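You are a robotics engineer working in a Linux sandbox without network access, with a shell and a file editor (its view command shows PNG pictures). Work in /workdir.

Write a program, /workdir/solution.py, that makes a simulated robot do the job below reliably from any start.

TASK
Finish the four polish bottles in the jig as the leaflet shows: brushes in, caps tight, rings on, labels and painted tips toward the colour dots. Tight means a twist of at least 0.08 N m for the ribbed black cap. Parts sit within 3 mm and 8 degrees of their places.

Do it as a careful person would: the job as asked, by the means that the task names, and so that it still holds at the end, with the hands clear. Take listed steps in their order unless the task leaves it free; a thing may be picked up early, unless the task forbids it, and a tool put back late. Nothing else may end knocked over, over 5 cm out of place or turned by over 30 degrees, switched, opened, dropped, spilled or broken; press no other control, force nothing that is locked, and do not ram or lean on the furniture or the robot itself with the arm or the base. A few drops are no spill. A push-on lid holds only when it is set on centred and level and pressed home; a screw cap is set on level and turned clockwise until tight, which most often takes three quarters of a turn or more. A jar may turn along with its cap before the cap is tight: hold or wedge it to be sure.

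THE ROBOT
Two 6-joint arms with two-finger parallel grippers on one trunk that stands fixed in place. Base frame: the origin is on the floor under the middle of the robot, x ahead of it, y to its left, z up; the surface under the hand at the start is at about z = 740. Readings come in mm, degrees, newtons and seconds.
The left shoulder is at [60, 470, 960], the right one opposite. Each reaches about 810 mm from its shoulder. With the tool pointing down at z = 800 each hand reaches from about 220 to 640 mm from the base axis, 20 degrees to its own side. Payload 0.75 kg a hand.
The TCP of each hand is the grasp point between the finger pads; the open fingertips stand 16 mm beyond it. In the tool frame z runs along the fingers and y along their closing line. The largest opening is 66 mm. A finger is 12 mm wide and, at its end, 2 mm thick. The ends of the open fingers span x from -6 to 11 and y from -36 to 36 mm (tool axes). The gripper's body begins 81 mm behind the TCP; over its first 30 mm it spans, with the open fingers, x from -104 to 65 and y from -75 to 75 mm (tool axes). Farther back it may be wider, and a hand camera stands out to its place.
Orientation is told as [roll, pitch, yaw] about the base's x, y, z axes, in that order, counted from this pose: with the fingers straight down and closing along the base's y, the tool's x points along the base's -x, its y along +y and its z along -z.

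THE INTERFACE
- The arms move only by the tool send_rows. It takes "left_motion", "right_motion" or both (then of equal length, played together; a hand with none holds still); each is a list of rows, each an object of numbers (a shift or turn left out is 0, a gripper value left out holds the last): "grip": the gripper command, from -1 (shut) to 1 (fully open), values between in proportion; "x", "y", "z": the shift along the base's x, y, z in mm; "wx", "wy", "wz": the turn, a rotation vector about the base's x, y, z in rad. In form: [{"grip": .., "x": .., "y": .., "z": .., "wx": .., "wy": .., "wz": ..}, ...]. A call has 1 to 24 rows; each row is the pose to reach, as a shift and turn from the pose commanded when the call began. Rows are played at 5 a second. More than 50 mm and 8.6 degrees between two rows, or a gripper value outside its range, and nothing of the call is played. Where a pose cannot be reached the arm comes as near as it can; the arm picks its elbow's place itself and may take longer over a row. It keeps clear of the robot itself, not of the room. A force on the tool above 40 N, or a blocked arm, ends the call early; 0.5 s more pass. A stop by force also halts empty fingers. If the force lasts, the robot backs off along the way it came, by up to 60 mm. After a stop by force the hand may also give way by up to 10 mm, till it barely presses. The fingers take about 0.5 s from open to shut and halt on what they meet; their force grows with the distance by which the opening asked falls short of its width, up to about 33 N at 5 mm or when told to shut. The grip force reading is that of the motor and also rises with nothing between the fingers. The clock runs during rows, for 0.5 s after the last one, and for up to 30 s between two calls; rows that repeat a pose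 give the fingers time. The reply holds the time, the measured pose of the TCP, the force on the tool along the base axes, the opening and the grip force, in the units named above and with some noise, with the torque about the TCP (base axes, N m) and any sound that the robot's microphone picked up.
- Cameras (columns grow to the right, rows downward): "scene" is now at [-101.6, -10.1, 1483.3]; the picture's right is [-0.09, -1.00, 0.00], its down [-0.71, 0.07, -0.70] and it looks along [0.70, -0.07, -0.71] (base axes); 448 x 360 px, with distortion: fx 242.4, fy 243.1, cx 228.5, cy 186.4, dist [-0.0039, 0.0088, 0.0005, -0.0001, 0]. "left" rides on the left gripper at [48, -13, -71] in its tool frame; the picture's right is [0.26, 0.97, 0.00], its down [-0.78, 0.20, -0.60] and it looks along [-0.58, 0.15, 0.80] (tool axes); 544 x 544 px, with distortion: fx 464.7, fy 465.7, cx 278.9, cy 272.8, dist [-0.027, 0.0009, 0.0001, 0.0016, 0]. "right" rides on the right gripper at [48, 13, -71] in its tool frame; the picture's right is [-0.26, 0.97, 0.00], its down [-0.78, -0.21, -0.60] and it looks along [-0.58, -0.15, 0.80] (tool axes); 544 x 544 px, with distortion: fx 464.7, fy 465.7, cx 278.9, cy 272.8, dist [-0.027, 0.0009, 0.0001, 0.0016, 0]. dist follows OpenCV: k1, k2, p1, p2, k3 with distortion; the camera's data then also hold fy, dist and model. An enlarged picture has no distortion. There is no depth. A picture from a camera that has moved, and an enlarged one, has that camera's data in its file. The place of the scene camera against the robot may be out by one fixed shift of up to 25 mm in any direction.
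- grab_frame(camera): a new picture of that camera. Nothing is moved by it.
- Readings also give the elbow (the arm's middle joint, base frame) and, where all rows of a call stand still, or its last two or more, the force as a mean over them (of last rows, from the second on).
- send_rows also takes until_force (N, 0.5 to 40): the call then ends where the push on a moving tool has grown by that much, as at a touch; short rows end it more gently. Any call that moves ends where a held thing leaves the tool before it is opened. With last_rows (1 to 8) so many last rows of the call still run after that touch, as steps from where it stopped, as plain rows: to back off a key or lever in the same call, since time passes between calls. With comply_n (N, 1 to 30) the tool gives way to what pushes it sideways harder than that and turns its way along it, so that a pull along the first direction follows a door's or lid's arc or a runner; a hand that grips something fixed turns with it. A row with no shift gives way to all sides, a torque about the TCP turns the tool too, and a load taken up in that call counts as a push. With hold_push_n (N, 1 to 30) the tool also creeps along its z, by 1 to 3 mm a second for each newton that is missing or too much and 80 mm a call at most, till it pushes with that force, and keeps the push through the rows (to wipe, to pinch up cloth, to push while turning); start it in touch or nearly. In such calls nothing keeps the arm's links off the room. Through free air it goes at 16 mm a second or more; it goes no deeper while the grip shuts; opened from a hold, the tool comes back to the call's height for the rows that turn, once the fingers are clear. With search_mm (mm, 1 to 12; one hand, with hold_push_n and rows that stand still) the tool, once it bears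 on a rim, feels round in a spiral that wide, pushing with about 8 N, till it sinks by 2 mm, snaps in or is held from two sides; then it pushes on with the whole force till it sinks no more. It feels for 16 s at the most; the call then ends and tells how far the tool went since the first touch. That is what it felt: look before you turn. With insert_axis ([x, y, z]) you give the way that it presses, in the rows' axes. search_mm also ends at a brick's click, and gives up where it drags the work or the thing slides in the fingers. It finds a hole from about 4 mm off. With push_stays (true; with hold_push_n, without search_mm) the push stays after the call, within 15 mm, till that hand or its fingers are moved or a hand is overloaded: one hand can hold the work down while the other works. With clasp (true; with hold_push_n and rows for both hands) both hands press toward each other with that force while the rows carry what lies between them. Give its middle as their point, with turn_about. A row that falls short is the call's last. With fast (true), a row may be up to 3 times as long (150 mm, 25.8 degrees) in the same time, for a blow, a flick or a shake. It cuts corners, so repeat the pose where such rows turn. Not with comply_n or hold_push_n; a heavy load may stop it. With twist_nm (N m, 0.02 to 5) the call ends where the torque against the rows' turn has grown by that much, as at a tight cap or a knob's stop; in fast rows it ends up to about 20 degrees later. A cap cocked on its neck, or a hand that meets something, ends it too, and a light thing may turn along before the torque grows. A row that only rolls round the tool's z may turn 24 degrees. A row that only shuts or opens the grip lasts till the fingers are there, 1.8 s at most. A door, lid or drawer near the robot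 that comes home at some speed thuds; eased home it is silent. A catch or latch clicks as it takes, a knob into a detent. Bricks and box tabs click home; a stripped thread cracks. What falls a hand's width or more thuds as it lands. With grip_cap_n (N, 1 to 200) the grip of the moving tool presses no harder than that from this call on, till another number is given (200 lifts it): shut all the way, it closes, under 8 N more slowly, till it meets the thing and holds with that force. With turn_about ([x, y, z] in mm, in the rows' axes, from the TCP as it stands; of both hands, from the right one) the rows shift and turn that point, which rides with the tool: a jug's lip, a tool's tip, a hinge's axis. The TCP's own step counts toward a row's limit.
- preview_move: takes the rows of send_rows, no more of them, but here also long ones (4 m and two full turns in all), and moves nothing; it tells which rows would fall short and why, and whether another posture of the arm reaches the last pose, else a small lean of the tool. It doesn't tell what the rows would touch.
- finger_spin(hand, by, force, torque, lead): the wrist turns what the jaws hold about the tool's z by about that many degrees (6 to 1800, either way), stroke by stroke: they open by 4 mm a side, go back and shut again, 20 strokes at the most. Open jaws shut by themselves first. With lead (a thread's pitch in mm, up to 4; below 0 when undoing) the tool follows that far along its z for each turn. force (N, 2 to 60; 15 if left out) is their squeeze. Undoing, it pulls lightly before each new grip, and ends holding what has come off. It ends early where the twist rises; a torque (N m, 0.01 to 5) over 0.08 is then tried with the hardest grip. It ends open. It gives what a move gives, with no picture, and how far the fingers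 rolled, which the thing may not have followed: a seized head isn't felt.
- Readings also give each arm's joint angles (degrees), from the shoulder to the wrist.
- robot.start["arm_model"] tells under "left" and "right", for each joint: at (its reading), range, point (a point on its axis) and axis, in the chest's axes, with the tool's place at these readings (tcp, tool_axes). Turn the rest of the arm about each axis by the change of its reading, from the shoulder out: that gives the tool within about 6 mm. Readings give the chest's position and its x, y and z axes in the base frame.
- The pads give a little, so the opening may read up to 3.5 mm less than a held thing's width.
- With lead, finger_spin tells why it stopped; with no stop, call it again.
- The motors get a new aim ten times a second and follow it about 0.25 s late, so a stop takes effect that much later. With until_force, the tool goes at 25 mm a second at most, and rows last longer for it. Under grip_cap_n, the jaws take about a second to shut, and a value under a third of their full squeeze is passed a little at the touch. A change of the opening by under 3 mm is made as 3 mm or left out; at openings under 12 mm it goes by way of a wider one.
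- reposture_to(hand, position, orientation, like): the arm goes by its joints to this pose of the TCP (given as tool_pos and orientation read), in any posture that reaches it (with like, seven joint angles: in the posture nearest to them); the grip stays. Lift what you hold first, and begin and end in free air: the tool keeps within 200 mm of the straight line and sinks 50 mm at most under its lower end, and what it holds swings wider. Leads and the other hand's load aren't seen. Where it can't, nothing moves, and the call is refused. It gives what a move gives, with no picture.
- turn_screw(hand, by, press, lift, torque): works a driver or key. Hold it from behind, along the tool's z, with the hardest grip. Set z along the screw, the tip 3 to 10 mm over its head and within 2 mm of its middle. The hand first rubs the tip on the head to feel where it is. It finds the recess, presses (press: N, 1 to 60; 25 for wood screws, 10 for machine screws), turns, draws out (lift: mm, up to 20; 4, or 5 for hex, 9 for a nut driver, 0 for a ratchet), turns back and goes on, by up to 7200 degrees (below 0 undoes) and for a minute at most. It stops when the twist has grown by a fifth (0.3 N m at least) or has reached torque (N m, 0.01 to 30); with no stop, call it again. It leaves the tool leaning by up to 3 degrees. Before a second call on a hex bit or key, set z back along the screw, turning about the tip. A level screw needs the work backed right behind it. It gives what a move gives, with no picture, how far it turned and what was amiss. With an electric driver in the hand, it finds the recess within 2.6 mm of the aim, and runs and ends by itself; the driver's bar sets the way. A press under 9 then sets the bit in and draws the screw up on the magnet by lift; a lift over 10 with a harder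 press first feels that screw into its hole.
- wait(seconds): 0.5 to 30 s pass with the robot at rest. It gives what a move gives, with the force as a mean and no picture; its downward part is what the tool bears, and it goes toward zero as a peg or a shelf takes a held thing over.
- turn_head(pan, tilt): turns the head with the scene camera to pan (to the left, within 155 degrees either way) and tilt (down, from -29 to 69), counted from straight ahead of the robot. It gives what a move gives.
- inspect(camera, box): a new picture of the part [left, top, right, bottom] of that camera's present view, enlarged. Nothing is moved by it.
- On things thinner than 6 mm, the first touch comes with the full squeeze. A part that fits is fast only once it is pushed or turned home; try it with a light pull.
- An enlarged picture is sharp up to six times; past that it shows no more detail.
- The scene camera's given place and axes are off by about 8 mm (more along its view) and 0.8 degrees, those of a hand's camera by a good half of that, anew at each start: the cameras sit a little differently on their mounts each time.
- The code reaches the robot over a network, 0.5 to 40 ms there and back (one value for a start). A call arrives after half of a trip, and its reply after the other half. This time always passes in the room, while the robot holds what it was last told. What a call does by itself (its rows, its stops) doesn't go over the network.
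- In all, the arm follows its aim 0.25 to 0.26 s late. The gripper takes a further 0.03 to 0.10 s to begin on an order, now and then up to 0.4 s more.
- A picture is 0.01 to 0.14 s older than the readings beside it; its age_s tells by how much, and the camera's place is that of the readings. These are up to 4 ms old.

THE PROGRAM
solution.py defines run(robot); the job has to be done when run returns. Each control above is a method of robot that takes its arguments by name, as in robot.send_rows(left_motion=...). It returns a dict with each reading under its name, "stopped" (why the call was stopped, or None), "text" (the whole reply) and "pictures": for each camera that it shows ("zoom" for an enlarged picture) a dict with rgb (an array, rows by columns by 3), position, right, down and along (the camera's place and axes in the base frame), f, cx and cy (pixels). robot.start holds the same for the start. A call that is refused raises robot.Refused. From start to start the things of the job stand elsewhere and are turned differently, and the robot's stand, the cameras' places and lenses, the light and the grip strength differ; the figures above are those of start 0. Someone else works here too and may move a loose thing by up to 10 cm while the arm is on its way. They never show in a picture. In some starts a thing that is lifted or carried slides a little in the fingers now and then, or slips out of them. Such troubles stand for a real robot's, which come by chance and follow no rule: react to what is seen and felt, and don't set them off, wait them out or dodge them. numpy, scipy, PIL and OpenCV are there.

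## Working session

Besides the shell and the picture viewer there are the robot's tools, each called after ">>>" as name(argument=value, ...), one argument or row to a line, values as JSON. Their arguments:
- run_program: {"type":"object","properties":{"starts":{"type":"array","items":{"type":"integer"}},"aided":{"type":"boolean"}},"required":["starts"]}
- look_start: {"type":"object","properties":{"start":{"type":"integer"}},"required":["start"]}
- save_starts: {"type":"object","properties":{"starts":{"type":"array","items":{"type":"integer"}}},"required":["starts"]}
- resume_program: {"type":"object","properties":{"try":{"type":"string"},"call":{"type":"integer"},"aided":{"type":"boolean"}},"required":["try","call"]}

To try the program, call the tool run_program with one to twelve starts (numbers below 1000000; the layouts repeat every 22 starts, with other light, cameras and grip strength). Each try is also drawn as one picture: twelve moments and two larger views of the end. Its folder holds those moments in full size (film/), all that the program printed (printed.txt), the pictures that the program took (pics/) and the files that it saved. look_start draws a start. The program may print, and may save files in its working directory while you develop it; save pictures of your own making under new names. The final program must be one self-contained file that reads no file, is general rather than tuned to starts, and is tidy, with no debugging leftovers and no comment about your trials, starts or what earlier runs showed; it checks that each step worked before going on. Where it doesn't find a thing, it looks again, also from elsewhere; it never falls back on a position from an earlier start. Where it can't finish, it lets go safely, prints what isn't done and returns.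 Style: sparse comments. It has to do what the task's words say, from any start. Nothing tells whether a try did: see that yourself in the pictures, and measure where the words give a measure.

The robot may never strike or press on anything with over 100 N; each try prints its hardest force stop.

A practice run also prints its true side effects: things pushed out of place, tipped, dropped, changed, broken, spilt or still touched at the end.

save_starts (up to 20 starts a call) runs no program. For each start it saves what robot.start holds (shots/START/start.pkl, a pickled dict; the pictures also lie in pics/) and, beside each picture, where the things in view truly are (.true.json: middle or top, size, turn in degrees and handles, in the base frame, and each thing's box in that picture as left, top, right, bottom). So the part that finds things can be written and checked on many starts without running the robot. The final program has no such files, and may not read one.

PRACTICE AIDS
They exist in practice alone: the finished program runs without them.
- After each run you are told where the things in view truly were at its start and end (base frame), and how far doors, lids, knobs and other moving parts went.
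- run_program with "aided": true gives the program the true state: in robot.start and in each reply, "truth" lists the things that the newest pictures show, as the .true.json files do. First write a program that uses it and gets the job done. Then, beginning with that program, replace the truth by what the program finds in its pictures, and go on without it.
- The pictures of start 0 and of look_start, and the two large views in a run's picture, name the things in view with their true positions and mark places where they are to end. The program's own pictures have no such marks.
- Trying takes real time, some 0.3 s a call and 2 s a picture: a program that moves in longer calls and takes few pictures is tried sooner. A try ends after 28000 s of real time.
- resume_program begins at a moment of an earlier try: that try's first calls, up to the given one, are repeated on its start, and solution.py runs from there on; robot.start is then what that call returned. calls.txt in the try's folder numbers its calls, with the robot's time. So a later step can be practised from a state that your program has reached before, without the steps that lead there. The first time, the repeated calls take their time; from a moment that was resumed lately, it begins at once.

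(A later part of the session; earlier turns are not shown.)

```bash
cd /workdir && cat src/60_job.py dev/log.py dev/trace.py dev/t1.py dev/common.py lg vw build.py
```

```text
# ----------------------------------------------------------------- the job

SEATS = {"brush": 11.4, "cap": 32.0, "ring": 17.0}
STROKES = {"bottle": POCKET_DEPTH, "brush": 39.0, "cap": 24.0, "ring": 38.0}
ENDS = {"bottle": -24.0, "brush": -26.0, "cap": -18.0, "ring": -5.0}
LIFTS = {"bottle": 25.0, "brush": 52.0, "cap": 25.0, "ring": 25.0}


class Job(Bench):
    def prepare(self):
        self.find_jig()
        for arm in self.arms:
            self.calibrate(arm, 3)
        self.find_boards()
        self.survey()

    def bring_jig(self):
        """Draws the jig to where the arms can work upright over it."""
        pulls = 0
        while remoteness(state_of(self.jig.T)) > (12 if pulls else 30) and pulls < 7:
            slots = [slot for slot in range(4) if all(part.slot != slot for part in self.parts)]
            loose = [body for body in self.things(self.jig) if getattr(body, "slot", None) is None]
            number, slot, end = plan_pull(self.jig.T, slots, loose + [STAND])
            self.pull(self.arms[number], slot, end)
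            pulls += 1
        if pulls:
            for arm in self.arms:
                self.calibrate(arm, 3)

    def pull(self, arm, slot, end):
        """Hooks the shut fingers into a pocket and draws it to a point."""
        def hook(at, height):
            out = (at - arm.shoulder[:2])
            R = aim(heading(out), np.degrees(np.arcsin(np.clip((norm(out) - 570) / 200, 0, 0.6))))
            return pose(np.r_[at, JIG_TOP + height] - R @ (PAD[0], 0, 12), R)

        self.go(arm, arm.joints(hook(apply(self.jig.T, POCKETS[slot])[:2], 55)))
        if not self.sight_jig(arm.look()):
            return self.find_jig(self.jig.at[:2])
        start = apply(self.jig.T, POCKETS[slot])[:2]
        arm.set_opening(0, 2)
        arm.line(hook(start, 12), 12)
        arm.trim(hook(start, 12), within=2)
        arm.line(hook(start, -7), 6)
        if arm.miss(hook(start, -7))[2] > -6:
            end = end + unit(end - start) * 7
            for at in np.linspace(start, end, int(norm(end - start) / 30) + 2)[1:]:
                goal = hook(at, -7)
                step = arm.miss(goal) * (1, 1, 0.7, 1, 1, 1)
                if norm(step[:2]) > 55 or not arm.nudge(step, rows=4):
                    break
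            arm.nudge(np.r_[unit(start - end) * 8, 0, 0, 0, 0])
        arm.slack, arm.order = np.zeros(6), arm.nominal(arm.q + sag(arm.q))
        arm.follow(arm.sweep(raised(arm, arm.q, 60)))
        arm.set_opening(66, 0)
        self.find_jig(dragged(state_of(self.jig.T)[None], POCKETS[[slot]], end[None], 95)[-1, 0, :2])

    # ---- taking a part

    def spots(self, arm, part):
        """Free places on the table where the arm can change its grasp."""
        places = grid(range(270, 421, 25), np.arange(190, 431, 25) * arm.side, [TABLE + 4])
        places = places[np.abs(norm((places - arm.shoulder)[:, :2]) - 375) < 45]
        free = distances(places, self.obstacles(part), 95, -np.inf)
        first = free.argmax()
        second = np.argmax(free - 30 * ramp(norm(places - places[first]), 90, 30))
        return places[[first, second], :2]

    def goals(self, kind, slot, base=None):
        """The poses in which a part counts as placed."""
        if kind == "bottle":
            return (self.jig.T @ pose(POCKETS[slot] + Z * (24 - POCKET_DEPTH)))[None]
        base = self.placed("bottle", slot).T if base is None else base
        spins = [0] if kind == "ring" else around(15)
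        return np.array([flat(*base[:2, 3], base[2, 3] + SEATS[kind], heading(self.jig.T[:3, 0]) + spin) for spin in spins])

    def placed(self, kind, slot):
        return next((part for part in self.parts if (part.kind, part.slot) == (kind, slot)), None)

    def plan(self, part, slot):
        goals = self.goals(part.kind, slot)
        if not part.oriented:
            goals = np.array([quarter(goals[0], k) for k in range(4)])
        for slant in (0, 10, 20):
            moves = [plan_move(arm, part, goals, self.spots(arm, part), self.obstacles(part), LIFTS[part.kind], slant, part.oriented)
                     for arm in self.arms if norm(part.at - arm.shoulder) < 800]
            if any(moves):
                return min(filter(None, moves), key=lambda move: move.cost)
        raise Trouble(f"no way to grasp the {part.kind}")

    def pick(self, part, move):
        arm = move.arm
        stand_off = part.T @ move.reach @ pose(Z * -45)
        wide = room(stand_off[None], hand_points(66), self.obstacles())[0] > 12
        if abs(arm.opening - (66 if wide else move.opening)) > 3:
            arm.set_opening(66 if wide else move.opening, 1)
        self.go(arm, arm.joints(stand_off))
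        view = arm.look(part.at, part.shape.radius + 25)
        level = levelled(part.shape, part.T, 2) is not None
        cov = spread(5, 5, 2.5, *[0.7 if level else 4] * 2, 5)
        fit = max((Fit([view] + part.views, part.shape, part.T, cov, self.things(part), reach) for reach in (2.5, 6)),
                  key=lambda fit: fit.score)
        if not fit.count or fit.scores[0] < 0.5:
            part.located = False
            raise Trouble(f"the {part.kind} has moved")
        part.T = fit.T
        tool = part.T @ move.reach
        if abs(arm.opening - move.opening) > 3:
            arm.set_opening(move.opening, 1)
        arm.line(tool @ pose(Z * -22), 12)
        arm.trim(tool @ pose(Z * -22), within=1.5, tries=3)
        part.located, part.views = False, []
        if not arm.line(tool, 6, free=False):
            raise Trouble("the hand met something")
        for _ in range(2):
            miss = arm.miss(tool)
            if abs(miss[2]) > 1.5 or norm(miss[:2]) > 2.5:
                arm.nudge(np.r_[np.clip(miss[:3], -5, 5) * 0.8, 0, 0, 0])
        before = arm.tool()
        arm.set_opening(0, 3)
        if abs(arm.opening - move.width + 1) > 3.5:
            raise Trouble(f"the fingers missed the {part.kind}")
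        arm.load, arm.held = part, inv(move.grasp)
        arm.held[[0, 2], 3] += apply(inv(before), part.at)[[0, 2]] - inv(move.reach)[[0, 2], 3]
        self.lift(arm, LIFTS[part.kind])

    def lift(self, arm, height):
        up = arm.tool(raised(arm, arm.q, height))
        if not arm.line(up, 8):
            raise Trouble(f"the {arm.name} arm was stopped: {arm.stopped}")

    def sight_load(self, view):
        """Measures how the part sits in the fingers."""
        arm = view.camera
        part, tool = arm.load, arm.tool()
        axes = block_diag(tool[:3, :3], tool[:3, :3])
        cov = axes @ spread(3, 0.5, 3, 1.5, 6, 1.5) @ axes.T
        fit = max((Fit([view], part.shape, tool @ arm.held, cov, (), reach) for reach in (2, 5)), key=lambda fit: fit.score)
        if fit.score < 0.5:
            return None
        arm.held = inv(tool) @ fit.T
        return fit

    # ---- putting it down

    def lower(self, arm, T, point, beyond=2.0, stall=7.0):
        """Goes down till a little beyond a pose or till it bears on something; tells how far it fell short."""
        lag = 0.0
        while lag < stall:
            miss = arm.miss(T, point)
            if miss[2] > beyond:
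                break
            step = np.clip(-miss[2] / 2, 2.5, 8)
            if not arm.nudge(np.r_[miss[:2] * 0.5, -step, miss[3:] * 0.3], point, int(step / 3) + 1):
                break
            lag = max(lag + step - (arm.miss(T, point)[2] - miss[2]), 0)
        short = -arm.miss(T, point)[2]
        arm.nudge(np.r_[0, 0, min(lag, stall), 0, 0, 0])
        return short

    def let_go(self, arm, width):
        part = arm.load
        part.T, arm.load = arm.tool() @ arm.held, None
        arm.set_opening(min(width + 12, 66), 2)
        arm.order = arm.lead(arm.q)
        self.lift(arm, 45)

    def set_down(self, part, move):
        arm = move.arm
        self.go(arm, arm.joints(shifted(move.target @ inv(arm.held), Z * 25)))
        self.sight_load(arm.look())
        tool = move.target @ inv(arm.held)
        arm.line(shifted(tool, Z * 7))
        self.lower(arm, tool, arm.held[:3, 3], 4, 5)
        self.let_go(arm, move.width)
        part.T = resting(part, part.at[:2], move.target[:3, :3])
        part.located = part.oriented

    def insert(self, part, move, slot):
        arm, kind = move.arm, part.kind
        above = Z * (STROKES[kind] + 3)
        self.go(arm, arm.joints(shifted(move.target @ inv(arm.held), above + Z * 22)))
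        arm.line(shifted(move.target @ inv(arm.held), above + Z * 3), hold=2)
        view = arm.look()
        self.sight_load(view)
        hiding = [Body(part.shape, arm.tool() @ arm.held)]
        seen = self.sight_jig(view, hiding)
        if not seen:
            raise Trouble("the jig has moved")
        goals = self.goals(kind, slot)
        goal = shifted(goals[np.argmax(goals[:, :3, 0] @ hiding[0].T[:3, 0])], Z * (seen.T[2, 3] - JIG_TOP))
        tool, point = goal @ inv(arm.held), apply(arm.held, Z * ENDS[kind])
        arm.line(shifted(tool, above))
        arm.trim(shifted(tool, above), point)
        return tool, point
import pickle, time, traceback, json, sys
np.set_printoptions(precision=2, suppress=True, linewidth=200)
LOG = dict(views=[], truth={}, n=0, t=0)
_out = open('log.txt', 'w')
_t0 = time.time()
def say(*a):
    print(f"[{LOG['n']} {LOG['t']:.0f}s v{len(LOG['views'])}]", *a, file=_out); _out.flush()
class Proxy:
    def __init__(s, robot):
        s.robot = robot; s.start = robot.start; s.Refused = robot.Refused; s.note(robot.start)
    def note(s, r):
        LOG['t'] = r.get('t', LOG['t'])
        if 'truth' in r: LOG['last'] = r['truth']
    def __getattr__(s, name):
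        def call(**k):
            r = getattr(s.robot, name)(**k); LOG['n'] += 1; s.note(r)
            if r.get('stopped'): say('stopped:', r['stopped'])
            for l in r.get('text', '').splitlines():
                if 'sound' in l.lower() or 'hear' in l.lower(): say('text:', l[:200])
            return r
        return call
_look = Camera.look
def look(self, *a, **k):
    v = _look(self, *a, **k); v.n = len(LOG['views'])
    d = dict(n=LOG['n'], cam=self.name, q=self.q, f=v.f, c=v.centre, T=v.T, opening=getattr(self, 'opening', None),
             tool=self.tool() if self.name != 'scene' else None, tag=sys._getframe(1).f_code.co_name, truth=LOG.get('last'), balance=self.balance)
    LOG['views'].append(d)
    return v
Camera.look = look
def record(view, f):
    if f is not None and f.count and hasattr(view, 'n'):
        m = f.source == 0; LOG['views'][view.n].setdefault('fits', []).append((f.shape.name, np.float32(view.project(f.points[m])), np.float32(f.good[m]), f.score))
_Fit = Fit.__init__
def _fit(self, views, *a, **k):
    _Fit(self, views, *a, **k)
    if sys._getframe(1).f_code.co_name not in ('at_rest', '<listcomp>', 'spot_board'): record(views[0], self)
Fit.__init__ = _fit
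_detect = detect
def detect(views, *a, **k):
    f = _detect(views, *a, **k); record(views[0], f); return f
class _P(pickle.Pickler):
    def persistent_id(s, o):
        if isinstance(o, Proxy): return 'robot'
        if isinstance(o, (type, Shape)):
            for k, v in globals().items():
                if v is o and k[0] != '_' and (isinstance(o, Shape) or o.__module__ == Body.__module__): return k
        if isinstance(o, View): return 'none'
class _U(pickle.Unpickler):
    def persistent_load(s, k): return s.robot if k == 'robot' else None if k == 'none' else globals()[k]
def save(B, name):
    with open(f"state_{LOG['n']}.pkl", 'wb') as f: _P(f).dump(B)
    say('== checkpoint', name, 'real %.0f cpu %.0f' % (time.time() - _t0, time.process_time())); dump()
def dump(): pickle.dump(LOG, open('log.pkl', 'wb'))
def restore(robot):
    """Resumes from the checkpoint named in dev/resume.txt if the robot's clock has run."""
    if robot.start['t'] < 1: return None
    run, n = open('/workdir/dev/resume.txt').read().split()
    u = _U(open(f'/workdir/runs/{run}/state_{n}.pkl', 'rb')); u.robot = robot; B = u.load(); LOG['n'] = int(n)
    for arm in B.arms: arm.read(robot.start)
    return B
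def traced(cls, name, show=lambda self, a, k, r: ''):
    f = getattr(cls, name)
    def g(self, *a, **k):
        try: r = f(self, *a, **k)
        except Trouble as e: say(name, 'TROUBLE', e); raise
        text = show(self, a, k, r)
        if text is not None: say(name, text)
        return r
    setattr(cls, name, g)
def brief(T): return f"({T[0,3]:.1f},{T[1,3]:.1f},{T[2,3]:.1f}) yaw {heading(T[:3,0]):.0f} tilt {angle(T[:3,2],Z):.1f}"
def nm(p): return f"{p.colour[:3]}-{p.kind}"
traced(Bench, 'find_jig', lambda s, a, k, r: brief(s.jig.T) + f' remote {remoteness(state_of(s.jig.T)):.0f}')
traced(Bench, 'sight_jig', lambda s, a, k, r: (f'{a[0].camera.name} FAILED' if not r else None if r.score > .7 and norm(gap(r.T, s.jig.T, apply(r.T, POCKETS[2]))[:3]) < 2 else f'{a[0].camera.name} {r.score:.2f} n{r.count} res {gap(r.T,s.jig.T)}'))
traced(Bench, 'find_boards', lambda s, a, k, r: ' | '.join(brief(b.T) for b in s.boards))
traced(Bench, 'survey', lambda s, a, k, r: f'missing {[(x.name,x.tone,n) for x,n in s.missing()]}')
traced(Bench, 'locate', lambda s, a, k, r: f'{nm(a[0])} {brief(a[0].T)} views {len(a[0].views)} oriented {a[0].oriented}')
traced(Job, 'pull', lambda s, a, k, r: f'{a[0].name} slot {a[1]} to {a[2]}')
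traced(Job, 'plan', lambda s, a, k, r: f'{nm(a[0])} {r.arm.name} final {r.final} cost {r.cost:.1f} w {r.width} open {r.opening:.0f} tilt {angle((a[0].T@r.reach)[:3,2],-Z):.0f}/{angle((r.target@r.grasp)[:3,2],-Z):.0f} camup {(a[0].T@r.reach)[2,0]:.1f}/{(r.target@r.grasp)[2,0]:.1f} to {brief(r.target)}')
traced(Job, 'pick', lambda s, a, k, r: f'{nm(a[0])} {brief(a[0].T)} opening {a[1].arm.opening} held {gap(a[1].arm.held,inv(a[1].grasp))[:3]}')
_sl = Job.sight_load
def sl(self, view):
    h = view.camera.held; r = _sl(self, view); say('sight_load', f'{r.score:.2f} n{r.count} {gap(view.camera.held, h)} sd {np.sqrt(np.diag(r.cov))}' if r else 'FAILED'); return r
Job.sight_load = sl
traced(Job, 'lower', lambda s, a, k, r: f'short {r:.1f} miss {a[0].miss(a[1],a[2])} F {a[0].reply[a[0].name+"_contact_force"]}')
def truth(name):
    return [(t['centre'], t['yaw'], t['tilt']) for t in LOG.get('last', []) if name in t['name']]
def run(robot):
    robot=Proxy(robot);B=restore(robot)
    try:
        if not B:
            B=Job(robot);B.prepare();B.bring_jig();save(B,'near')
        for slot in range(4):
            part=next(p for p in B.parts if (p.kind,p.colour)==('bottle',COLOURS[slot]))
            for k in range(4):
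                if not part.located: B.locate(part)
                move=B.plan(part,slot);B.pick(part,move)
                if move.final: break
                B.set_down(part,move)
            tool,point=B.insert(part,move,slot);save(B,'gate')
            B.lower(move.arm,tool,point);B.let_go(move.arm,move.width)
            part.slot=slot;part.seat=inv(B.jig.T)@B.goals('bottle',slot)[0];B.put_jig(B.jig.T)
            B.overlook(B.jig.at,150);say(truth('capping'),truth(COLOURS[slot]+' bottle'))
        save(B,'bottles')
    except Exception: traceback.print_exc()
    dump()
import sys,glob,pickle,json,os,time
sys.path.insert(0,'/workdir/dev')
def source(upto=89):
    return ''.join(open(f).read() for f in sorted(glob.glob('/workdir/src/[0-9]*.py')) if int(os.path.basename(f)[:2])<=upto)
for _f in sorted(glob.glob('/workdir/src/[0-9]*.py')):
    if int(os.path.basename(_f)[:2])<=89: exec(compile(open(_f).read(),_f,'exec'))
np.set_printoptions(precision=2,suppress=True,linewidth=200)
def canvas(v,sc=1): return cv2.resize(np.uint8(np.clip(v.image,0,255)),None,fx=sc,fy=sc,interpolation=cv2.INTER_CUBIC)
def dots_on(im,uv,col=(255,0,0),sc=1,r=1.0):
    for p in uv:
        if np.all(np.abs(p)<5000): cv2.circle(im,(int(((p[0]+.5)*sc-.5)*16),int(((p[1]+.5)*sc-.5)*16)),int(16*r),col,-1,cv2.LINE_AA,4)
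    return im
def fit_on(im,v,f,sc=1,k=0):
    if f.count:
        m=f.source==k;uv=v.project(f.points[m]);g=f.good[m];dots_on(im,uv[g>.6],(0,255,0),sc);dots_on(im,uv[(g<=.6)&(g>.3)],(255,255,0),sc);dots_on(im,uv[g<=.3],(255,0,0),sc)
    return im
def text_on(im,t,y=14): cv2.putText(im,t,(3,y),0,.45,(0,0,0),3);cv2.putText(im,t,(3,y),0,.45,(255,255,0),1);return im
def show(ims,nc=2,out='/workdir/m1.png',sc=1):
    h=max(i.shape[0] for i in ims);w=max(i.shape[1] for i in ims)
    W=np.zeros((h*((len(ims)+nc-1)//nc),w*nc,3),np.uint8)
    for k,i in enumerate(ims): W[(k//nc)*h:(k//nc)*h+i.shape[0],(k%nc)*w:(k%nc)*w+i.shape[1]]=i
    if sc!=1: W=cv2.resize(W,None,fx=sc,fy=sc,interpolation=cv2.INTER_AREA)
    cv2.imwrite(out,W[...,::-1])
def load(run):
    d=glob.glob(f'/workdir/runs/{run}')[0];L=pickle.load(open(d+'/log.pkl','rb'))
    for v,f in zip(L['views'],sorted(glob.glob(d+'/pics/*_zoom.png'),key=lambda f:int(os.path.basename(f).split('_')[0]))): v['file']=f
    for v in L['views']: v['wb']=v['balance'] if 'balance' in v else _wb(d,v['cam'])
    return L
import functools
@functools.cache
def _wb(d,cam): return white_balance(cv2.imread(f'{d}/pics/000_{cam}.png')[...,::-1])
def view_of(v):
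    w=View(cv2.imread(v['file'])[...,::-1]*v['wb'],v['f'],v['c'],v['T'],[Body(fingers(v['opening']),v['tool'])] if v['cam']!='scene' else [],4 if v['cam']=='scene' else 1.5);w.meta=v;return w

def state(run,n):
    class U(pickle.Unpickler):
        def persistent_load(s,k): return None if k in('robot','none') else globals()[k]
    return U(open(glob.glob(f'/workdir/runs/{run}')[0]+f'/state_{n}.pkl','rb')).load()
def replay(L,i,sc=1):
    """The picture with the edge points of all the fits that were made first on it."""
    v=L['views'][i];w=view_of(v);im=canvas(w,sc);t=[]
    for name,uv,g,score in v.get('fits',[]):
        dots_on(im,uv[g>.6],(0,255,0),sc);dots_on(im,uv[(g<=.6)&(g>.3)],(255,255,0),sc);dots_on(im,uv[g<=.3],(255,0,0),sc);t.append(f'{name[:4]} {score:.2f}')
    return text_on(im,f"{i} {v['tag']} "+' '.join(t))
#!/bin/bash
# lg N [pattern]: logs of run N (default: latest)
n=${1:-$(ls /workdir/runs | sort -n | tail -1 | cut -d_ -f1)}
for d in /workdir/runs/${n}_*; do echo "## $(basename $d)"; grep -E "${2:-.}" $d/log.txt | tr -s ' ' | cut -c1-${W:-220}; done
#!/usr/bin/env python3
# vw RUN i,j,k [columns] [scale]
import sys
exec(open('/workdir/dev/common.py').read())
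L=load(sys.argv[1]+'*');ids=[j for p in sys.argv[2].split(',') for j in (range(int(p.split('-')[0]),int(p.split('-')[-1])+1))]
sc=float(sys.argv[4]) if len(sys.argv)>4 else .7
show([replay(L,i,sc) for i in ids],int(sys.argv[3]) if len(sys.argv)>3 else 3)
import sys,glob,os
src=''.join(open(f).read() for f in sorted(glob.glob('/workdir/src/[0-9]*.py')))
for extra in sys.argv[1:]: src+='\n\n'+open('/workdir/dev/'+extra+'.py').read()
open('/workdir/solution.py','w').write(src)
compile(src,'solution.py','exec');print(len(src.splitlines()),'lines')
```

View /workdir/start0/pics/000_scene.png

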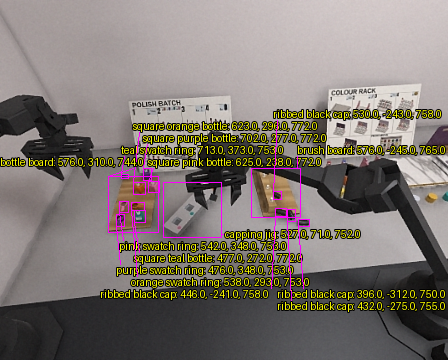

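```bash
cd /workdir && W=200 ./lg 018 | head -150; cat layouts.txt | head -60
```

```text
## 018_start1
[4 6s v2] find_jig (541.6,134.8,765.0) yaw 13 tilt 0.0 remote 339
[27 60s v12] find_boards (577.9,312.5,748.0) yaw -0 tilt 0.0 | (577.3,-250.5,748.0) yaw -0 tilt 0.0
[29 60s v14] survey missing []
[47 94s v17] find_jig (401.3,32.5,765.0) yaw 25 tilt 0.0 remote 104
[47 94s v17] pull left slot 0 to [315.37 -4.74]
[63 118s v20] find_jig (378.0,-49.8,765.0) yaw 46 tilt 0.0 remote 46
[63 118s v20] pull right slot 0 to [ 302.45 -131.14]
[80 142s v23] find_jig (375.5,-48.1,765.0) yaw 47 tilt 0.0 remote 40
[80 142s v23] pull right slot 2 to [374.92 -6.82]
[93 164s v26] find_jig (372.3,-46.2,765.0) yaw 48 tilt 0.0 remote 34
[93 164s v26] pull right slot 2 to [371.82 -4.68]
[111 189s v29] find_jig (369.9,-44.5,765.0) yaw 49 tilt 0.0 remote 28
[111 189s v29] pull right slot 2 to [368.1 -2.36]
[124 210s v32] find_jig (366.8,-42.9,765.0) yaw 51 tilt 0.0 remote 22
[124 210s v32] pull right slot 2 to [365.14 -0.26]
[137 231s v35] find_jig (364.3,-41.6,765.0) yaw 52 tilt 0.0 remote 17
[137 231s v35] pull right slot 2 to [361.38 1.81]
[151 261s v41] == checkpoint near real 103 cpu 19
[162 294s v45] locate pin-bottle (603.9,271.1,771.5) yaw -90 tilt 0.1 views 4 oriented True
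[162 294s v45] plan pin-bottle left final False cost 5.0 w 28.0 open 44 tilt 0/0 camup 0.0/0.0 to (295.0,190.0,764.0) yaw -144 tilt 0.0
[169 306s v46] pick pin-bottle (604.3,271.1,771.8) yaw -90 tilt 0.0 opening 26.8 held [0.65 0. 0.76]
[171 310s v47] sight_load 0.75 n112 [-0.14 0.22 1.42 -0.01 0.61 -0.13] sd [0.08 0.06 0.16 0.13 0.15 0.31]
[178 316s v47] lower short -0.6 miss [ 0.58 0.98 0.6 0.06 -0.14 0.4 ] F [-4.3, 4.3, 11.1]
[180 319s v47] plan pin-bottle left final True cost 3.0 w 28.0 open 44 tilt 18/18 camup 0.3/0.3 to (293.6,-124.2,772.0) yaw 52 tilt 0.0
[188 330s v48] pick pin-bottle (294.4,189.1,764.1) yaw -144 tilt 0.3 opening 26.8 held [0.12 0. 0.52]
[192 340s v49] sight_load 0.86 n99 [-0.22 0.18 -0.15 -0.18 -0.27 -0.16] sd [0.06 0.06 0.16 0.19 0.17 0.26]
[200 346s v49] == checkpoint gate real 170 cpu 23
[203 349s v49] lower short 9.0 miss [ 0.36 -0.57 -8.55 -0.04 0.09 0.18] F [-0.4, 4.6, -0.2]
[208 361s v50] [([369.0, -41.0, 752.0], 52.0, 0)] [([299.0, -123.0, 773.0], 52.0, 0)]
[213 370s v52] locate tea-bottle (472.7,271.6,771.2) yaw -91 tilt 0.3 views 2 oriented True
[213 370s v52] plan tea-bottle left final True cost 1.2 w 28.0 open 44 tilt 18/18 camup 0.3/0.3 to (338.4,-68.7,772.0) yaw 52 tilt 0.0
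[220 381s v53] pick tea-bottle (472.1,271.7,771.1) yaw -90 tilt 0.2 opening 26.8 held [0.49 0. 0.18]
[224 393s v54] sight_load 0.80 n117 [-1. 0.3 -0.42 -0.13 -1.2 -0.36] sd [0.06 0.06 0.16 0.2 0.18 0.26]
[229 397s v54] == checkpoint gate real 210 cpu 25
[231 399s v54] lower short 17.2 miss [ 0.41 0.44 -17.07 0.01 0.23 -0.08] F [1.8, -4.0, -3.1]
[236 411s v55] [([369.0, -41.0, 752.0], 52.0, 0)] [([345.0, -67.0, 773.0], 52.0, 0)]
[244 430s v58] locate pur-bottle (664.7,242.3,769.9) yaw -24 tilt 0.4 views 3 oriented True
[244 430s v58] plan pur-bottle left final True cost 4.9 w 12.4 open 28 tilt 27/27 camup 0.4/0.5 to (382.8,-12.2,772.0) yaw 52 tilt 0.0
[256 456s v59] pick pur-bottle (663.9,241.8,769.8) yaw -24 tilt 0.3 opening 11.2 held [-0.84 0. 0.58]
[261 471s v60] sight_load 0.89 n75 [ 1. 0.16 -0.08 -0.64 -0.07 1.34] sd [0.08 0.07 0.2 0.22 0.22 0.27]
[263 473s v60] == checkpoint gate real 263 cpu 29
[270 479s v60] lower short 1.3 miss [-0.75 0.58 -1.35 0. 0.19 -0.26] F [4.6, -13.7, 2.6]
[275 491s v61] [([369.0, -41.0, 752.0], 52.0, 0)] [([388.0, -10.0, 773.0], 52.0, 0)]
[280 500s v63] locate ora-bottle (538.3,270.9,772.1) yaw -90 tilt 0.3 views 2 oriented True
[280 500s v63] plan ora-bottle left final True cost 0.9 w 28.0 open 44 tilt 0/0 camup 0.0/0.0 to (427.7,44.5,772.0) yaw 52 tilt 0.0
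[288 514s v64] pick ora-bottle (538.6,270.9,770.4) yaw -90 tilt 0.3 opening 27.2 held [-0.82 0. -0.65]
[292 522s v65] sight_load 0.75 n125 [-0.41 0.11 -0.7 -0.21 -0.04 -0.09] sd [0.05 0.07 0.14 0.15 0.14 0.28]
[300 529s v65] == checkpoint gate real 306 cpu 31
[302 530s v65] lower short 14.0 miss [ -0.1 -0.97 -14.06 -0.15 -0.21 -0.1 ] F [-1.4, 1.1, -0.7]
[306 538s v66] [([369.0, -41.0, 752.0], 52.0, 0)] [([433.0, 46.0, 773.0], 53.0, 0)]
[306 538s v66] == checkpoint bottles real 312 cpu 31
## 018_start13
[4 6s v2] find_jig (518.3,122.9,765.0) yaw -9 tilt 0.0 remote 295
[28 62s v12] find_boards (587.7,315.7,748.0) yaw -180 tilt 0.0 | (572.9,-240.9,748.0) yaw 180 tilt 0.0
[36 62s v20] survey missing [('cap', 'black', 2)]
[53 94s v23] find_jig (396.8,59.1,765.0) yaw -0 tilt 0.0 remote 112
[53 94s v23] pull left slot 1 to [352.63 55.33]
[70 121s v26] find_jig (383.3,-35.0,765.0) yaw 33 tilt 0.0 remote 66
[70 121s v26] pull right slot 0 to [288.84 -97.55]
[86 146s v29] find_jig (340.9,-8.1,765.0) yaw 52 tilt 0.0 remote 43
[86 146s v29] pull left slot 3 to [398.49 69.02]
[101 168s v32] find_jig (292.4,2.9,765.0) yaw 72 tilt 0.0 remote 45
[101 168s v32] pull left slot 3 to [322.85 100.84]
[114 189s v35] find_jig (298.6,-5.0,765.0) yaw 75 tilt 0.0 remote 14
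[114 189s v35] pull right slot 0 to [ 277.28 -120.05]
[127 208s v38] find_jig (282.8,-0.3,765.0) yaw 82 tilt 0.0 remote 12
[127 208s v38] pull left slot 3 to [294.49 107.89]
[140 228s v41] find_jig (232.9,-64.6,765.0) yaw 81 tilt 0.0 remote 145
[140 228s v41] pull left slot 3 to [269.1 122.04]
[143 239s v42] sight_jig left 0.65 n317 res [-0.08 -0.29 -0.18 -0.09 -0. 0.06]
[156 266s v47] == checkpoint near real 106 cpu 17
[162 285s v49] locate pin-bottle (586.2,202.9,754.9) yaw 107 tilt 90.3 views 2 oriented True
[162 285s v49] plan pin-bottle left final False cost 11.2 w 28.0 open 44 tilt 9/9 camup -0.2/-0.2 to (295.0,190.0,754.0) yaw -54 tilt 90.0
[169 298s v50] pick pin-bottle (586.6,203.2,754.4) yaw 124 tilt 90.7 opening 27.3 held [-0.01 -0. -0.21]
[171 302s v51] sight_load 0.88 n102 [ 0.56 0.01 0.21 -0.72 0.1 0.14] sd [0.06 0.05 0.08 0.3 0.29 0.16]
[178 308s v51] lower short 0.1 miss [-2.24 2.37 -0.15 0.53 0.22 -0.1 ] F [-2.1, 0.6, 4.3]
[180 312s v51] plan pin-bottle left final False cost 7.7 w 28.0 open 44 tilt 36/54 camup 0.6/-0.8 to (295.0,190.0,764.0) yaw -144 tilt 0.0
[188 324s v52] pick pin-bottle (296.6,187.0,754.9) yaw 140 tilt 90.6 opening 27.3 held [-0.63 -0. 0.22]
[190 329s v53] sight_load 0.68 n123 [ 0.26 -0.11 -0.14 -0.01 -0.28 0.16] sd [0.13 0.14 0.09 0.39 0.41 0.52]
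[197 335s v53] lower short 0.1 miss [-0.27 1.76 -0.08 0.57 -0.34 0.19] F [-1.1, 1.7, 6.0]
[199 339s v53] plan pin-bottle left final False cost 4.9 w 28.0 open 44 tilt 0/0 camup 0.0/0.0 to (345.0,265.0,764.0) yaw -36 tilt 0.0
[207 353s v54] pick pin-bottle (295.2,188.1,764.8) yaw -144 tilt 0.1 opening 27.0 held [ 1.18 0. -1.01]
[210 359s v55] sight_load 0.83 n112 [-0.24 -0.02 0.65 0.38 0.4 -0.08] sd [0.04 0.08 0.14 0.14 0.13 0.29]
[216 364s v55] lower short 2.1 miss [-0.19 -0.14 -2.16 -0.01 0.15 -0. ] F [-4.7, 5.0, 14.2]
[218 368s v55] plan pin-bottle left final False cost 4.7 w 28.0 open 44 tilt 0/0 camup 0.0/0.0 to (345.0,265.0,764.0) yaw -36 tilt 0.0
[229 382s v56] pick pin-bottle (345.0,264.9,764.6) yaw -36 tilt 0.2 opening 27.3 held [1.09 0. 0.21]
[231 384s v57] sight_load 0.78 n113 [-0.24 -0.01 0.44 0.25 0.41 -0.7 ] sd [0.08 0.04 0.14 0.14 0.14 0.28]
[238 390s v57] lower short -0.3 miss [ 0.03 0.87 0.21 0.12 0.44 -0.07] F [-1.6, 1.6, 5.4]
-- 0
   bottle board [576.0, 310.0, 744.0] [150.0, 270.0, 8.0] -90.0 0 
   bottle brush [675.0, -209.0, 778.0] [12.0, 12.0, 52.0] -90.0 0 
   brush board [576.0, -245.0, 765.0] [140.0, 270.0, 50.0] -90.0 0 
   capping jig [527.0, 71.0, 752.0] [300.0, 66.0, 25.0] -37.0 0 
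   orange swatch ring [538.0, 293.0, 753.0] [28.0, 50.0, 11.0] -14.0 0 
   pink swatch ring [542.0, 348.0, 753.0] [28.0, 50.0, 11.0] -90.0 0 
   purple swatch ring [476.0, 348.0, 753.0] [28.0, 50.0, 11.0] -90.0 0 
   ribbed black cap [396.0, -312.0, 750.0] [20.0, 20.0, 36.0] -11.0 90 
   ribbed black cap [432.0, -275.0, 755.0] [20.0, 20.0, 36.0] 119.0 72 
   ribbed black cap [446.0, -241.0, 758.0] [20.0, 20.0, 36.0] -25.0 90 
   ribbed black cap [530.0, -243.0, 758.0] [20.0, 20.0, 36.0] 138.0 90 
   square orange bottle [623.0, 296.0, 772.0] [28.0, 28.0, 48.0] 150.0 0 
   square pink bottle [625.0, 238.0, 772.0] [28.0, 28.0, 48.0] 152.0 0 
   square purple bottle [702.0, 277.0, 772.0] [28.0, 28.0, 48.0] 101.0 0 
   square teal bottle [477.0, 272.0, 772.0] [28.0, 28.0, 48.0] -90.0 0 
   teal swatch ring [713.0, 373.0, 753.0] [28.0, 50.0, 11.0] -60.0 20 
-- 1
   bottle brush [543.0, -209.0, 778.0] [12.0, 12.0, 52.0] -90.0 0 
   bottle brush [609.0, -209.0, 778.0] [12.0, 12.0, 52.0] -90.0 0 
   bottle brush [675.0, -209.0, 778.0] [12.0, 12.0, 52.0] -90.0 0 
   capping jig [538.0, 131.0, 752.0] [300.0, 66.0, 25.0] 13.0 0 
   orange swatch ring [608.0, 348.0, 753.0] [28.0, 50.0, 11.0] -90.0 0 
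   pink swatch ring [542.0, 348.0, 753.0] [28.0, 50.0, 11.0] -90.0 0 
   purple swatch ring [476.0, 348.0, 753.0] [28.0, 50.0, 11.0] -90.0 0 
   ribbed black cap [427.0, -161.0, 750.0] [20.0, 20.0, 36.0] 153.0 90 
   ribbed black cap [459.0, -339.0, 750.0] [20.0, 20.0, 36.0] -56.0 90 
   ribbed black cap [496.0, -156.0, 754.0] [20.0, 20.0, 36.0] 46.0 77 
   ribbed black cap [498.0, -295.0, 758.0] [20.0, 20.0, 36.0] 150.0 90 
   square orange bottle [543.0, 272.0, 772.0] [28.0, 28.0, 48.0] -90.0 0 
   square pink bottle [609.0, 272.0, 772.0] [28.0, 28.0, 48.0] -90.0 0 
   square purple bottle [669.0, 243.0, 772.0] [28.0, 28.0, 48.0] -24.0 0 
   square teal bottle [477.0, 272.0, 772.0] [28.0, 28.0, 48.0] -90.0 0 
   teal swatch ring [686.0, 369.0, 753.0] [28.0, 50.0, 11.0] 0.0 0 
-- 2
   bottle brush [538.0, -197.0, 778.0] [12.0, 12.0, 52.0] -90.0 0 
   bottle brush [604.0, -196.0, 778.0] [12.0, 12.0, 52.0] -90.0 0 
   bottle brush [670.0, -196.0, 778.0] [12.0, 12.0, 52.0] -90.0 0 
   capping jig [552.0, -5.0, 752.0] [300.0, 66.0, 25.0] 156.0 0 
   orange swatch ring [538.0, 385.0, 754.0] [28.0, 50.0, 11.0] -14.0 21 
   pink swatch ring [673.0, 313.0, 753.0] [28.0, 50.0, 11.0] 88.0 0 
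   purple swatch ring [620.0, 365.0, 753.0] [28.0, 50.0, 11.0] -82.0 0 
   ribbed black cap [416.0, -369.0, 750.0] [20.0, 20.0, 36.0] -111.0 90 
   ribbed black cap [491.0, -252.0, 758.0] [20.0, 20.0, 36.0] 108.0 90 
   ribbed black cap [493.0, -395.0, 750.0] [20.0, 20.0, 36.0] -85.0 90 
   ribbed black cap [539.0, -269.0, 766.0] [20.0, 20.0, 36.0] -90.0 0 
   square orange bottle [552.0, 241.0, 772.0] [28.0, 28.0, 48.0] 4.0 0 
   square pink bottle [614.0, 304.0, 772.0] [28.0, 28.0, 48.0] -18.0 0 
   square purple bottle [557.0, 323.0, 772.0] [28.0, 28.0, 48.0] -68.0 0 
   square teal bottle [477.0, 272.0, 772.0] [28.0, 28.0, 48.0] -90.0 0 
   teal swatch ring [708.0, 381.0, 754.0] [28.0, 50.0, 11.0] -9.0 21 
-- 3
   bottle brush [477.0, -209.0, 778.0] [12.0, 12.0, 52.0] -90.0 0 
   bottle brush [543.0, -209.0, 778.0] [12.0, 12.0, 52.0] -90.0 0 
   bottle brush [609.0, -209.0, 778.0] [12.0, 12.0, 52.0] -90.0 0 
   bottle brush [675.0, -209.0, 778.0] [12.0, 12.0, 52.0] -90.0 0 
   capping jig [566.0, 30.0, 752.0] [300.0, 66.0, 25.0] -90.0 0 
   orange swatch ring [575.0, 400.0, 747.0] [28.0, 50.0, 11.0] -176.0 24 
   pink swatch ring [551.0, 301.0, 753.0] [28.0, 50.0, 11.0] -105.0 0 
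   purple swatch ring [477.0, 364.0, 753.0] [28.0, 50.0, 11.0] -95.0 0 
```

```bash
cd /workdir && grep -E "^--|brush" layouts.txt | awk '{$1=$1};1' | sed 's/\[12.0, 12.0, 52.0\]//; s/bottle brush/b/; s/\[140.0, 270.0, 50.0\]//; s/\.0//g' | tr '\n' ' ' | sed 's/-- /\n/g'; ls runs/018_start13; cat dev/b3.py dev/c4.py
```

```text
0 b [675, -209, 778]  -90 0 brush board [576, -245, 765]  -90 0 
1 b [543, -209, 778]  -90 0 b [609, -209, 778]  -90 0 b [675, -209, 778]  -90 0 
2 b [538, -197, 778]  -90 0 b [604, -196, 778]  -90 0 b [670, -196, 778]  -90 0 
3 b [477, -209, 778]  -90 0 b [543, -209, 778]  -90 0 b [609, -209, 778]  -90 0 b [675, -209, 778]  -90 0 
4 b [543, -209, 778]  -90 0 b [609, -209, 778]  -90 0 b [675, -209, 778]  -90 0 
5 b [543, -209, 778]  -90 0 b [609, -209, 778]  -90 0 b [675, -209, 778]  -90 0 
6 b [477, -209, 778]  -90 0 b [543, -209, 778]  -90 0 b [609, -209, 778]  -90 0 b [675, -209, 778]  -90 0 
7 b [477, -209, 778]  -90 0 b [543, -209, 778]  -90 0 b [609, -209, 778]  -90 0 b [675, -209, 778]  -90 0 
8 b [543, -209, 778]  -90 0 b [609, -209, 778]  -90 0 b [675, -209, 778]  -90 0 
9 b [543, -209, 778]  -90 0 b [609, -209, 778]  -90 0 b [675, -209, 778]  -90 0 
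10 b [472, -207, 778]  -89 0 b [538, -206, 778]  -89 0 b [604, -205, 778]  -89 0 b [670, -204, 778]  -89 0 
11 b [477, -209, 778]  -90 0 b [543, -209, 778]  -90 0 b [609, -209, 778]  -90 0 b [675, -209, 778]  -90 0 
12 b [543, -209, 778]  -90 0 b [609, -209, 778]  -90 0 b [675, -209, 778]  -90 0 
13 b [543, -209, 778]  -90 0 b [609, -209, 778]  -90 0 b [675, -209, 778]  -90 0 
14 b [609, -209, 778]  -90 0 b [675, -209, 778]  -90 0 
15 b [609, -209, 778]  -90 0 b [675, -209, 778]  -90 0 brush board [576, -245, 765]  -90 0 
16 b [609, -209, 778]  -90 0 b [675, -209, 778]  -90 0 brush board [576, -245, 765]  -90 0 
17 b [477, -209, 778]  -90 0 b [543, -209, 778]  -90 0 b [609, -209, 778]  -90 0 b [675, -209, 778]  -90 0 
18 b [527, -159, 778]  -90 0 b [593, -159, 778]  -90 0 b [659, -159, 778]  -90 0 b [725, -159, 778]  -90 0 
19 b [543, -209, 778]  -90 0 b [609, -209, 778]  -90 0 b [675, -209, 778]  -90 0 
20 b [609, -209, 778]  -90 0 b [675, -209, 778]  -90 0 
21 b [609, -209, 778]  -90 0 b [675, -209, 778]  -90 0 calls.txt
film
film.png
log.pkl
log.txt
pics
printed.txt
solution.py
state_156.pkl
exec(open('/workdir/dev/common.py').read())
def kind_of(n): return 'ring' if 'ring' in n else 'bottle' if 'square' in n else 'cap' if 'ribbed' in n else None
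rng=np.random.default_rng(0);bad=[];stats={}
for run in sys.argv[1:] or ['010_start4','010_start13','010_start20','010_start6','009_start3','009_start15']:
    L=load(run);off=L['jig'][:3,3]-np.array(L['truth']['capping jig'][0]['centre'])-[0,0,13]
    sc=[view_of(v) for v in L['views'] if v['tag']=='scene'];sup=[]
    for w,sh in zip(sc,(BOTTLE_BOARD,BRUSH_BOARD)):
        f=spot_board(w,sh,[]);w.T=shifted(w.T,off+[576,310 if sh is BOTTLE_BOARD else -245,748]-f.T[:3,3]);sup.append(Body(sh,flat(*(off+[576,310 if sh is BOTTLE_BOARD else -245,748]),0)))
    jobs=[(view_of(v),v['tag'][1],'hand') for v in L['views'] if v['tag'][0]=='part']
    jobs+=[(sc[int(t['centre'][1]<0)],t,'scene') for k,l in L['truth'].items() for t in l if kind_of(k)]
    for w,t,cam in jobs:
        kind=kind_of(t['name'])
        if not kind: continue
        c=next((c for c in COLOURS if c in t['name']),None);sh={'ring':lambda:ring(c),'bottle':lambda:bottle(c),'cap':lambda:CAP}[kind]()
        at=np.array(t['centre'])+off+rng.normal(0,3,3)
        if not w.shows(w.project(at),15): continue
        t0=time.time();f=detect([w]+([sc[int(t['centre'][1]<0)]] if cam=='hand' else []),sh,at,12 if kind=='cap' else 22,sup[1:],sup);dt=time.time()-t0
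        if f is None: print('none',t['name'],cam);bad.append((w,None,at,t));continue
        p=apply(f.T,(0,-11,0)) if kind=='ring' else f.T[:3,3];e=p-off-t['centre'];tilt=angle(f.T[:3,2],Z)
        et=abs(tilt-t['tilt']) if kind!='cap' else min(abs(tilt-t['tilt']),abs(180-tilt-t['tilt']))
        ey=wrap(heading(f.T[:3,0])-t['yaw'],90 if kind=='bottle' else 360) if t['tilt']==0 and kind!='cap' else 0
        stats.setdefault((kind,cam),[]).append([*np.abs(e),et,abs(ey),f.score,dt])
        if norm(e)>(5 if cam=='hand' else 8) or et>6 or abs(ey)>5 or f.score<.62: print('  BAD',len(bad),t['name'],cam,e,'tilt %.0f/%d yaw %.1f score %.2f'%(tilt,t['tilt'],ey,f.score));bad.append((w,f,at,t))
for k,v in stats.items(): print(k,len(v),'med',np.median(v,0),'p90',np.percentile(v,90,axis=0)[:5],'minscore %.2f'%np.array(v)[:,5].min())
ims=[]
for i,(w,f,at,t) in enumerate(bad[:20]):
    s=4/w.scale(at);im=canvas(w,s)
    if f: fit_on(im,w,f,s)
    c=(w.project(at)*s).astype(int);im=np.pad(im,((150,150),(150,150),(0,0)))[c[1]:c[1]+300,c[0]:c[0]+300].copy();ims.append(text_on(im,str(i)))
if ims: show(ims,5)
exec(open('/workdir/dev/common.py').read())
_d=detect
def detect(views,shape,at,*a):
    f=_d(views,shape,at,*a)
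    if f: print('   ',shape.name,shape.tone,np.round(at[:2]),np.round(f.T[:3,3]),'%.2f'%f.score,f.count)
    return f
for run,n,ids in (('017_start1',26,(11,12)),('017_start13',28,(11,10))):
    L=load(run);B=state(run,n);B.parts=[]
    for i in ids:
        w=view_of(L['views'][i]);print('view',i)
        for shape,count in B.missing(): B.seek(w,shape,count)
    print(B.missing())
```

```bash
cd /workdir && ./vw 018_start13 9-17 3 0.9 && tail -30 runs/018_start13/printed.txt | cut -c1-200
```

```text
Traceback (most recent call last):
  File "solution.py", line 1918, in run
    tool,point=B.insert(part,move,slot);save(B,'gate')
               ~~~~~~~~^^^^^^^^^^^^^^^^
  File "solution.py", line 1803, in insert
    self.sight_load(view)
    ~~~~~~~~~~~~~~~^^^^^^
  File "solution.py", line 1899, in sl
    h = view.camera.held; r = _sl(self, view); say('sight_load', f'{r.score:.2f} n{r.count} {gap(view.camera.held, h)} sd {np.sqrt(np.diag(r.cov))}' if r else 'FAILED'); return r
                              ~~~^^^^^^^^^^^^
  File "solution.py", line 1756, in sight_load
    fit = max((Fit([view], part.shape, tool @ arm.held, cov, (), reach) for reach in (2, 5)), key=lambda fit: fit.score)
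  File "solution.py", line 1756, in <genexpr>
    fit = max((Fit([view], part.shape, tool @ arm.held, cov, (), reach) for reach in (2, 5)), key=lambda fit: fit.score)
                           ^^^^^^^^^^
AttributeError: 'NoneType' object has no attribute 'shape'
```

View /workdir/m1.png

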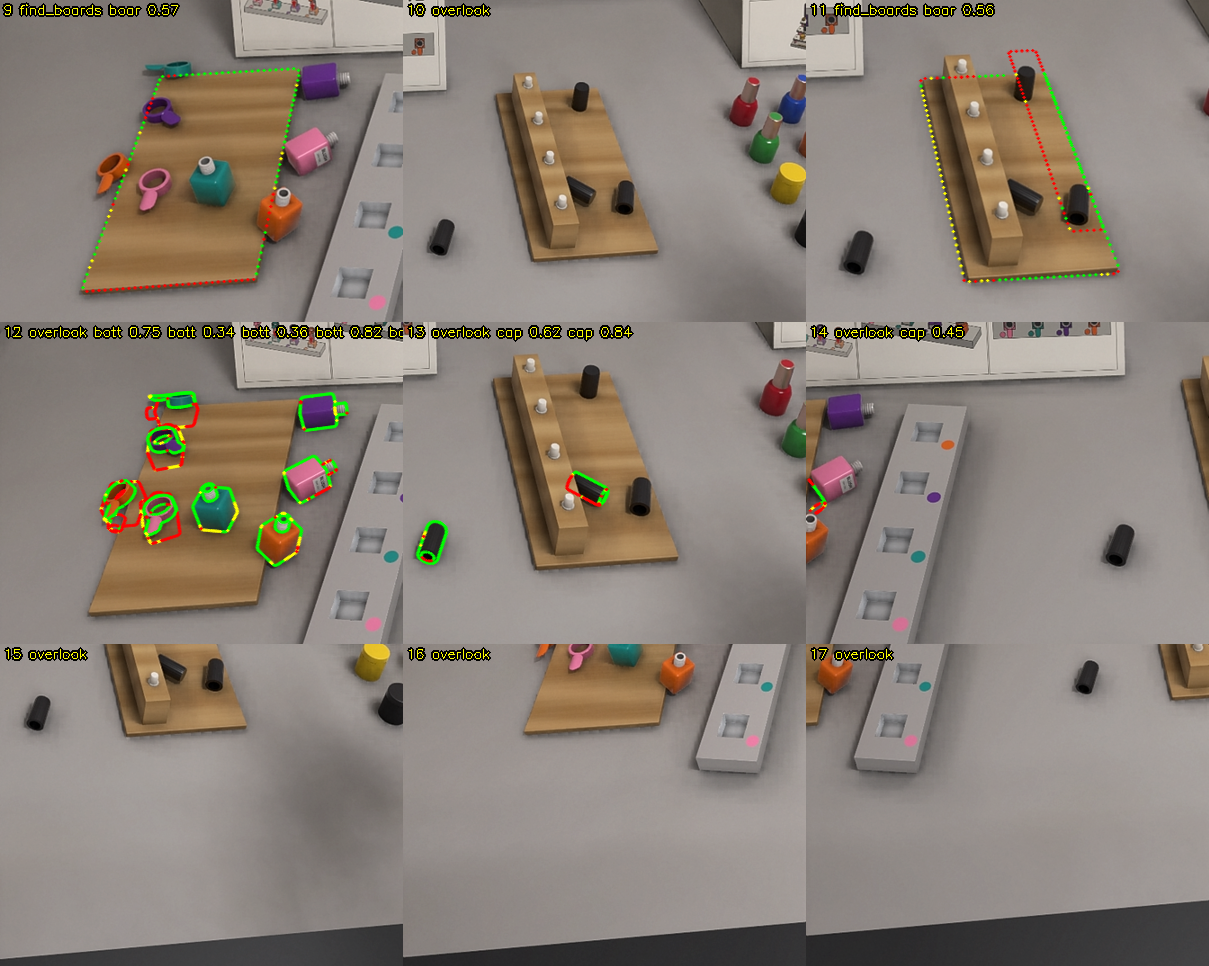

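```bash
cd /workdir && ./vw 018_start13 38-41 2 1.0 && cp m1.png m2.png && sed -n 125,145p runs/018_start13/calls.txt | cut -c1-260
```

```text
125 208.5 s send_rows
126 208.5 s inspect
127 208.5 s inspect
128 213.3 s send_rows
129 213.3 s inspect
130 214.9 s send_rows
131 216.7 s send_rows
132 218.2 s send_rows
133 219.6 s send_rows
134 220.9 s send_rows
135 221.6 s send_rows
136 223.2 s send_rows
137 224.3 s send_rows
138 228.0 s send_rows
139 228.1 s inspect
140 228.1 s inspect
141 233.6 s send_rows
142 238.9 s send_rows
143 238.9 s inspect
144 241.6 s send_rows
145 241.6 s inspect
```

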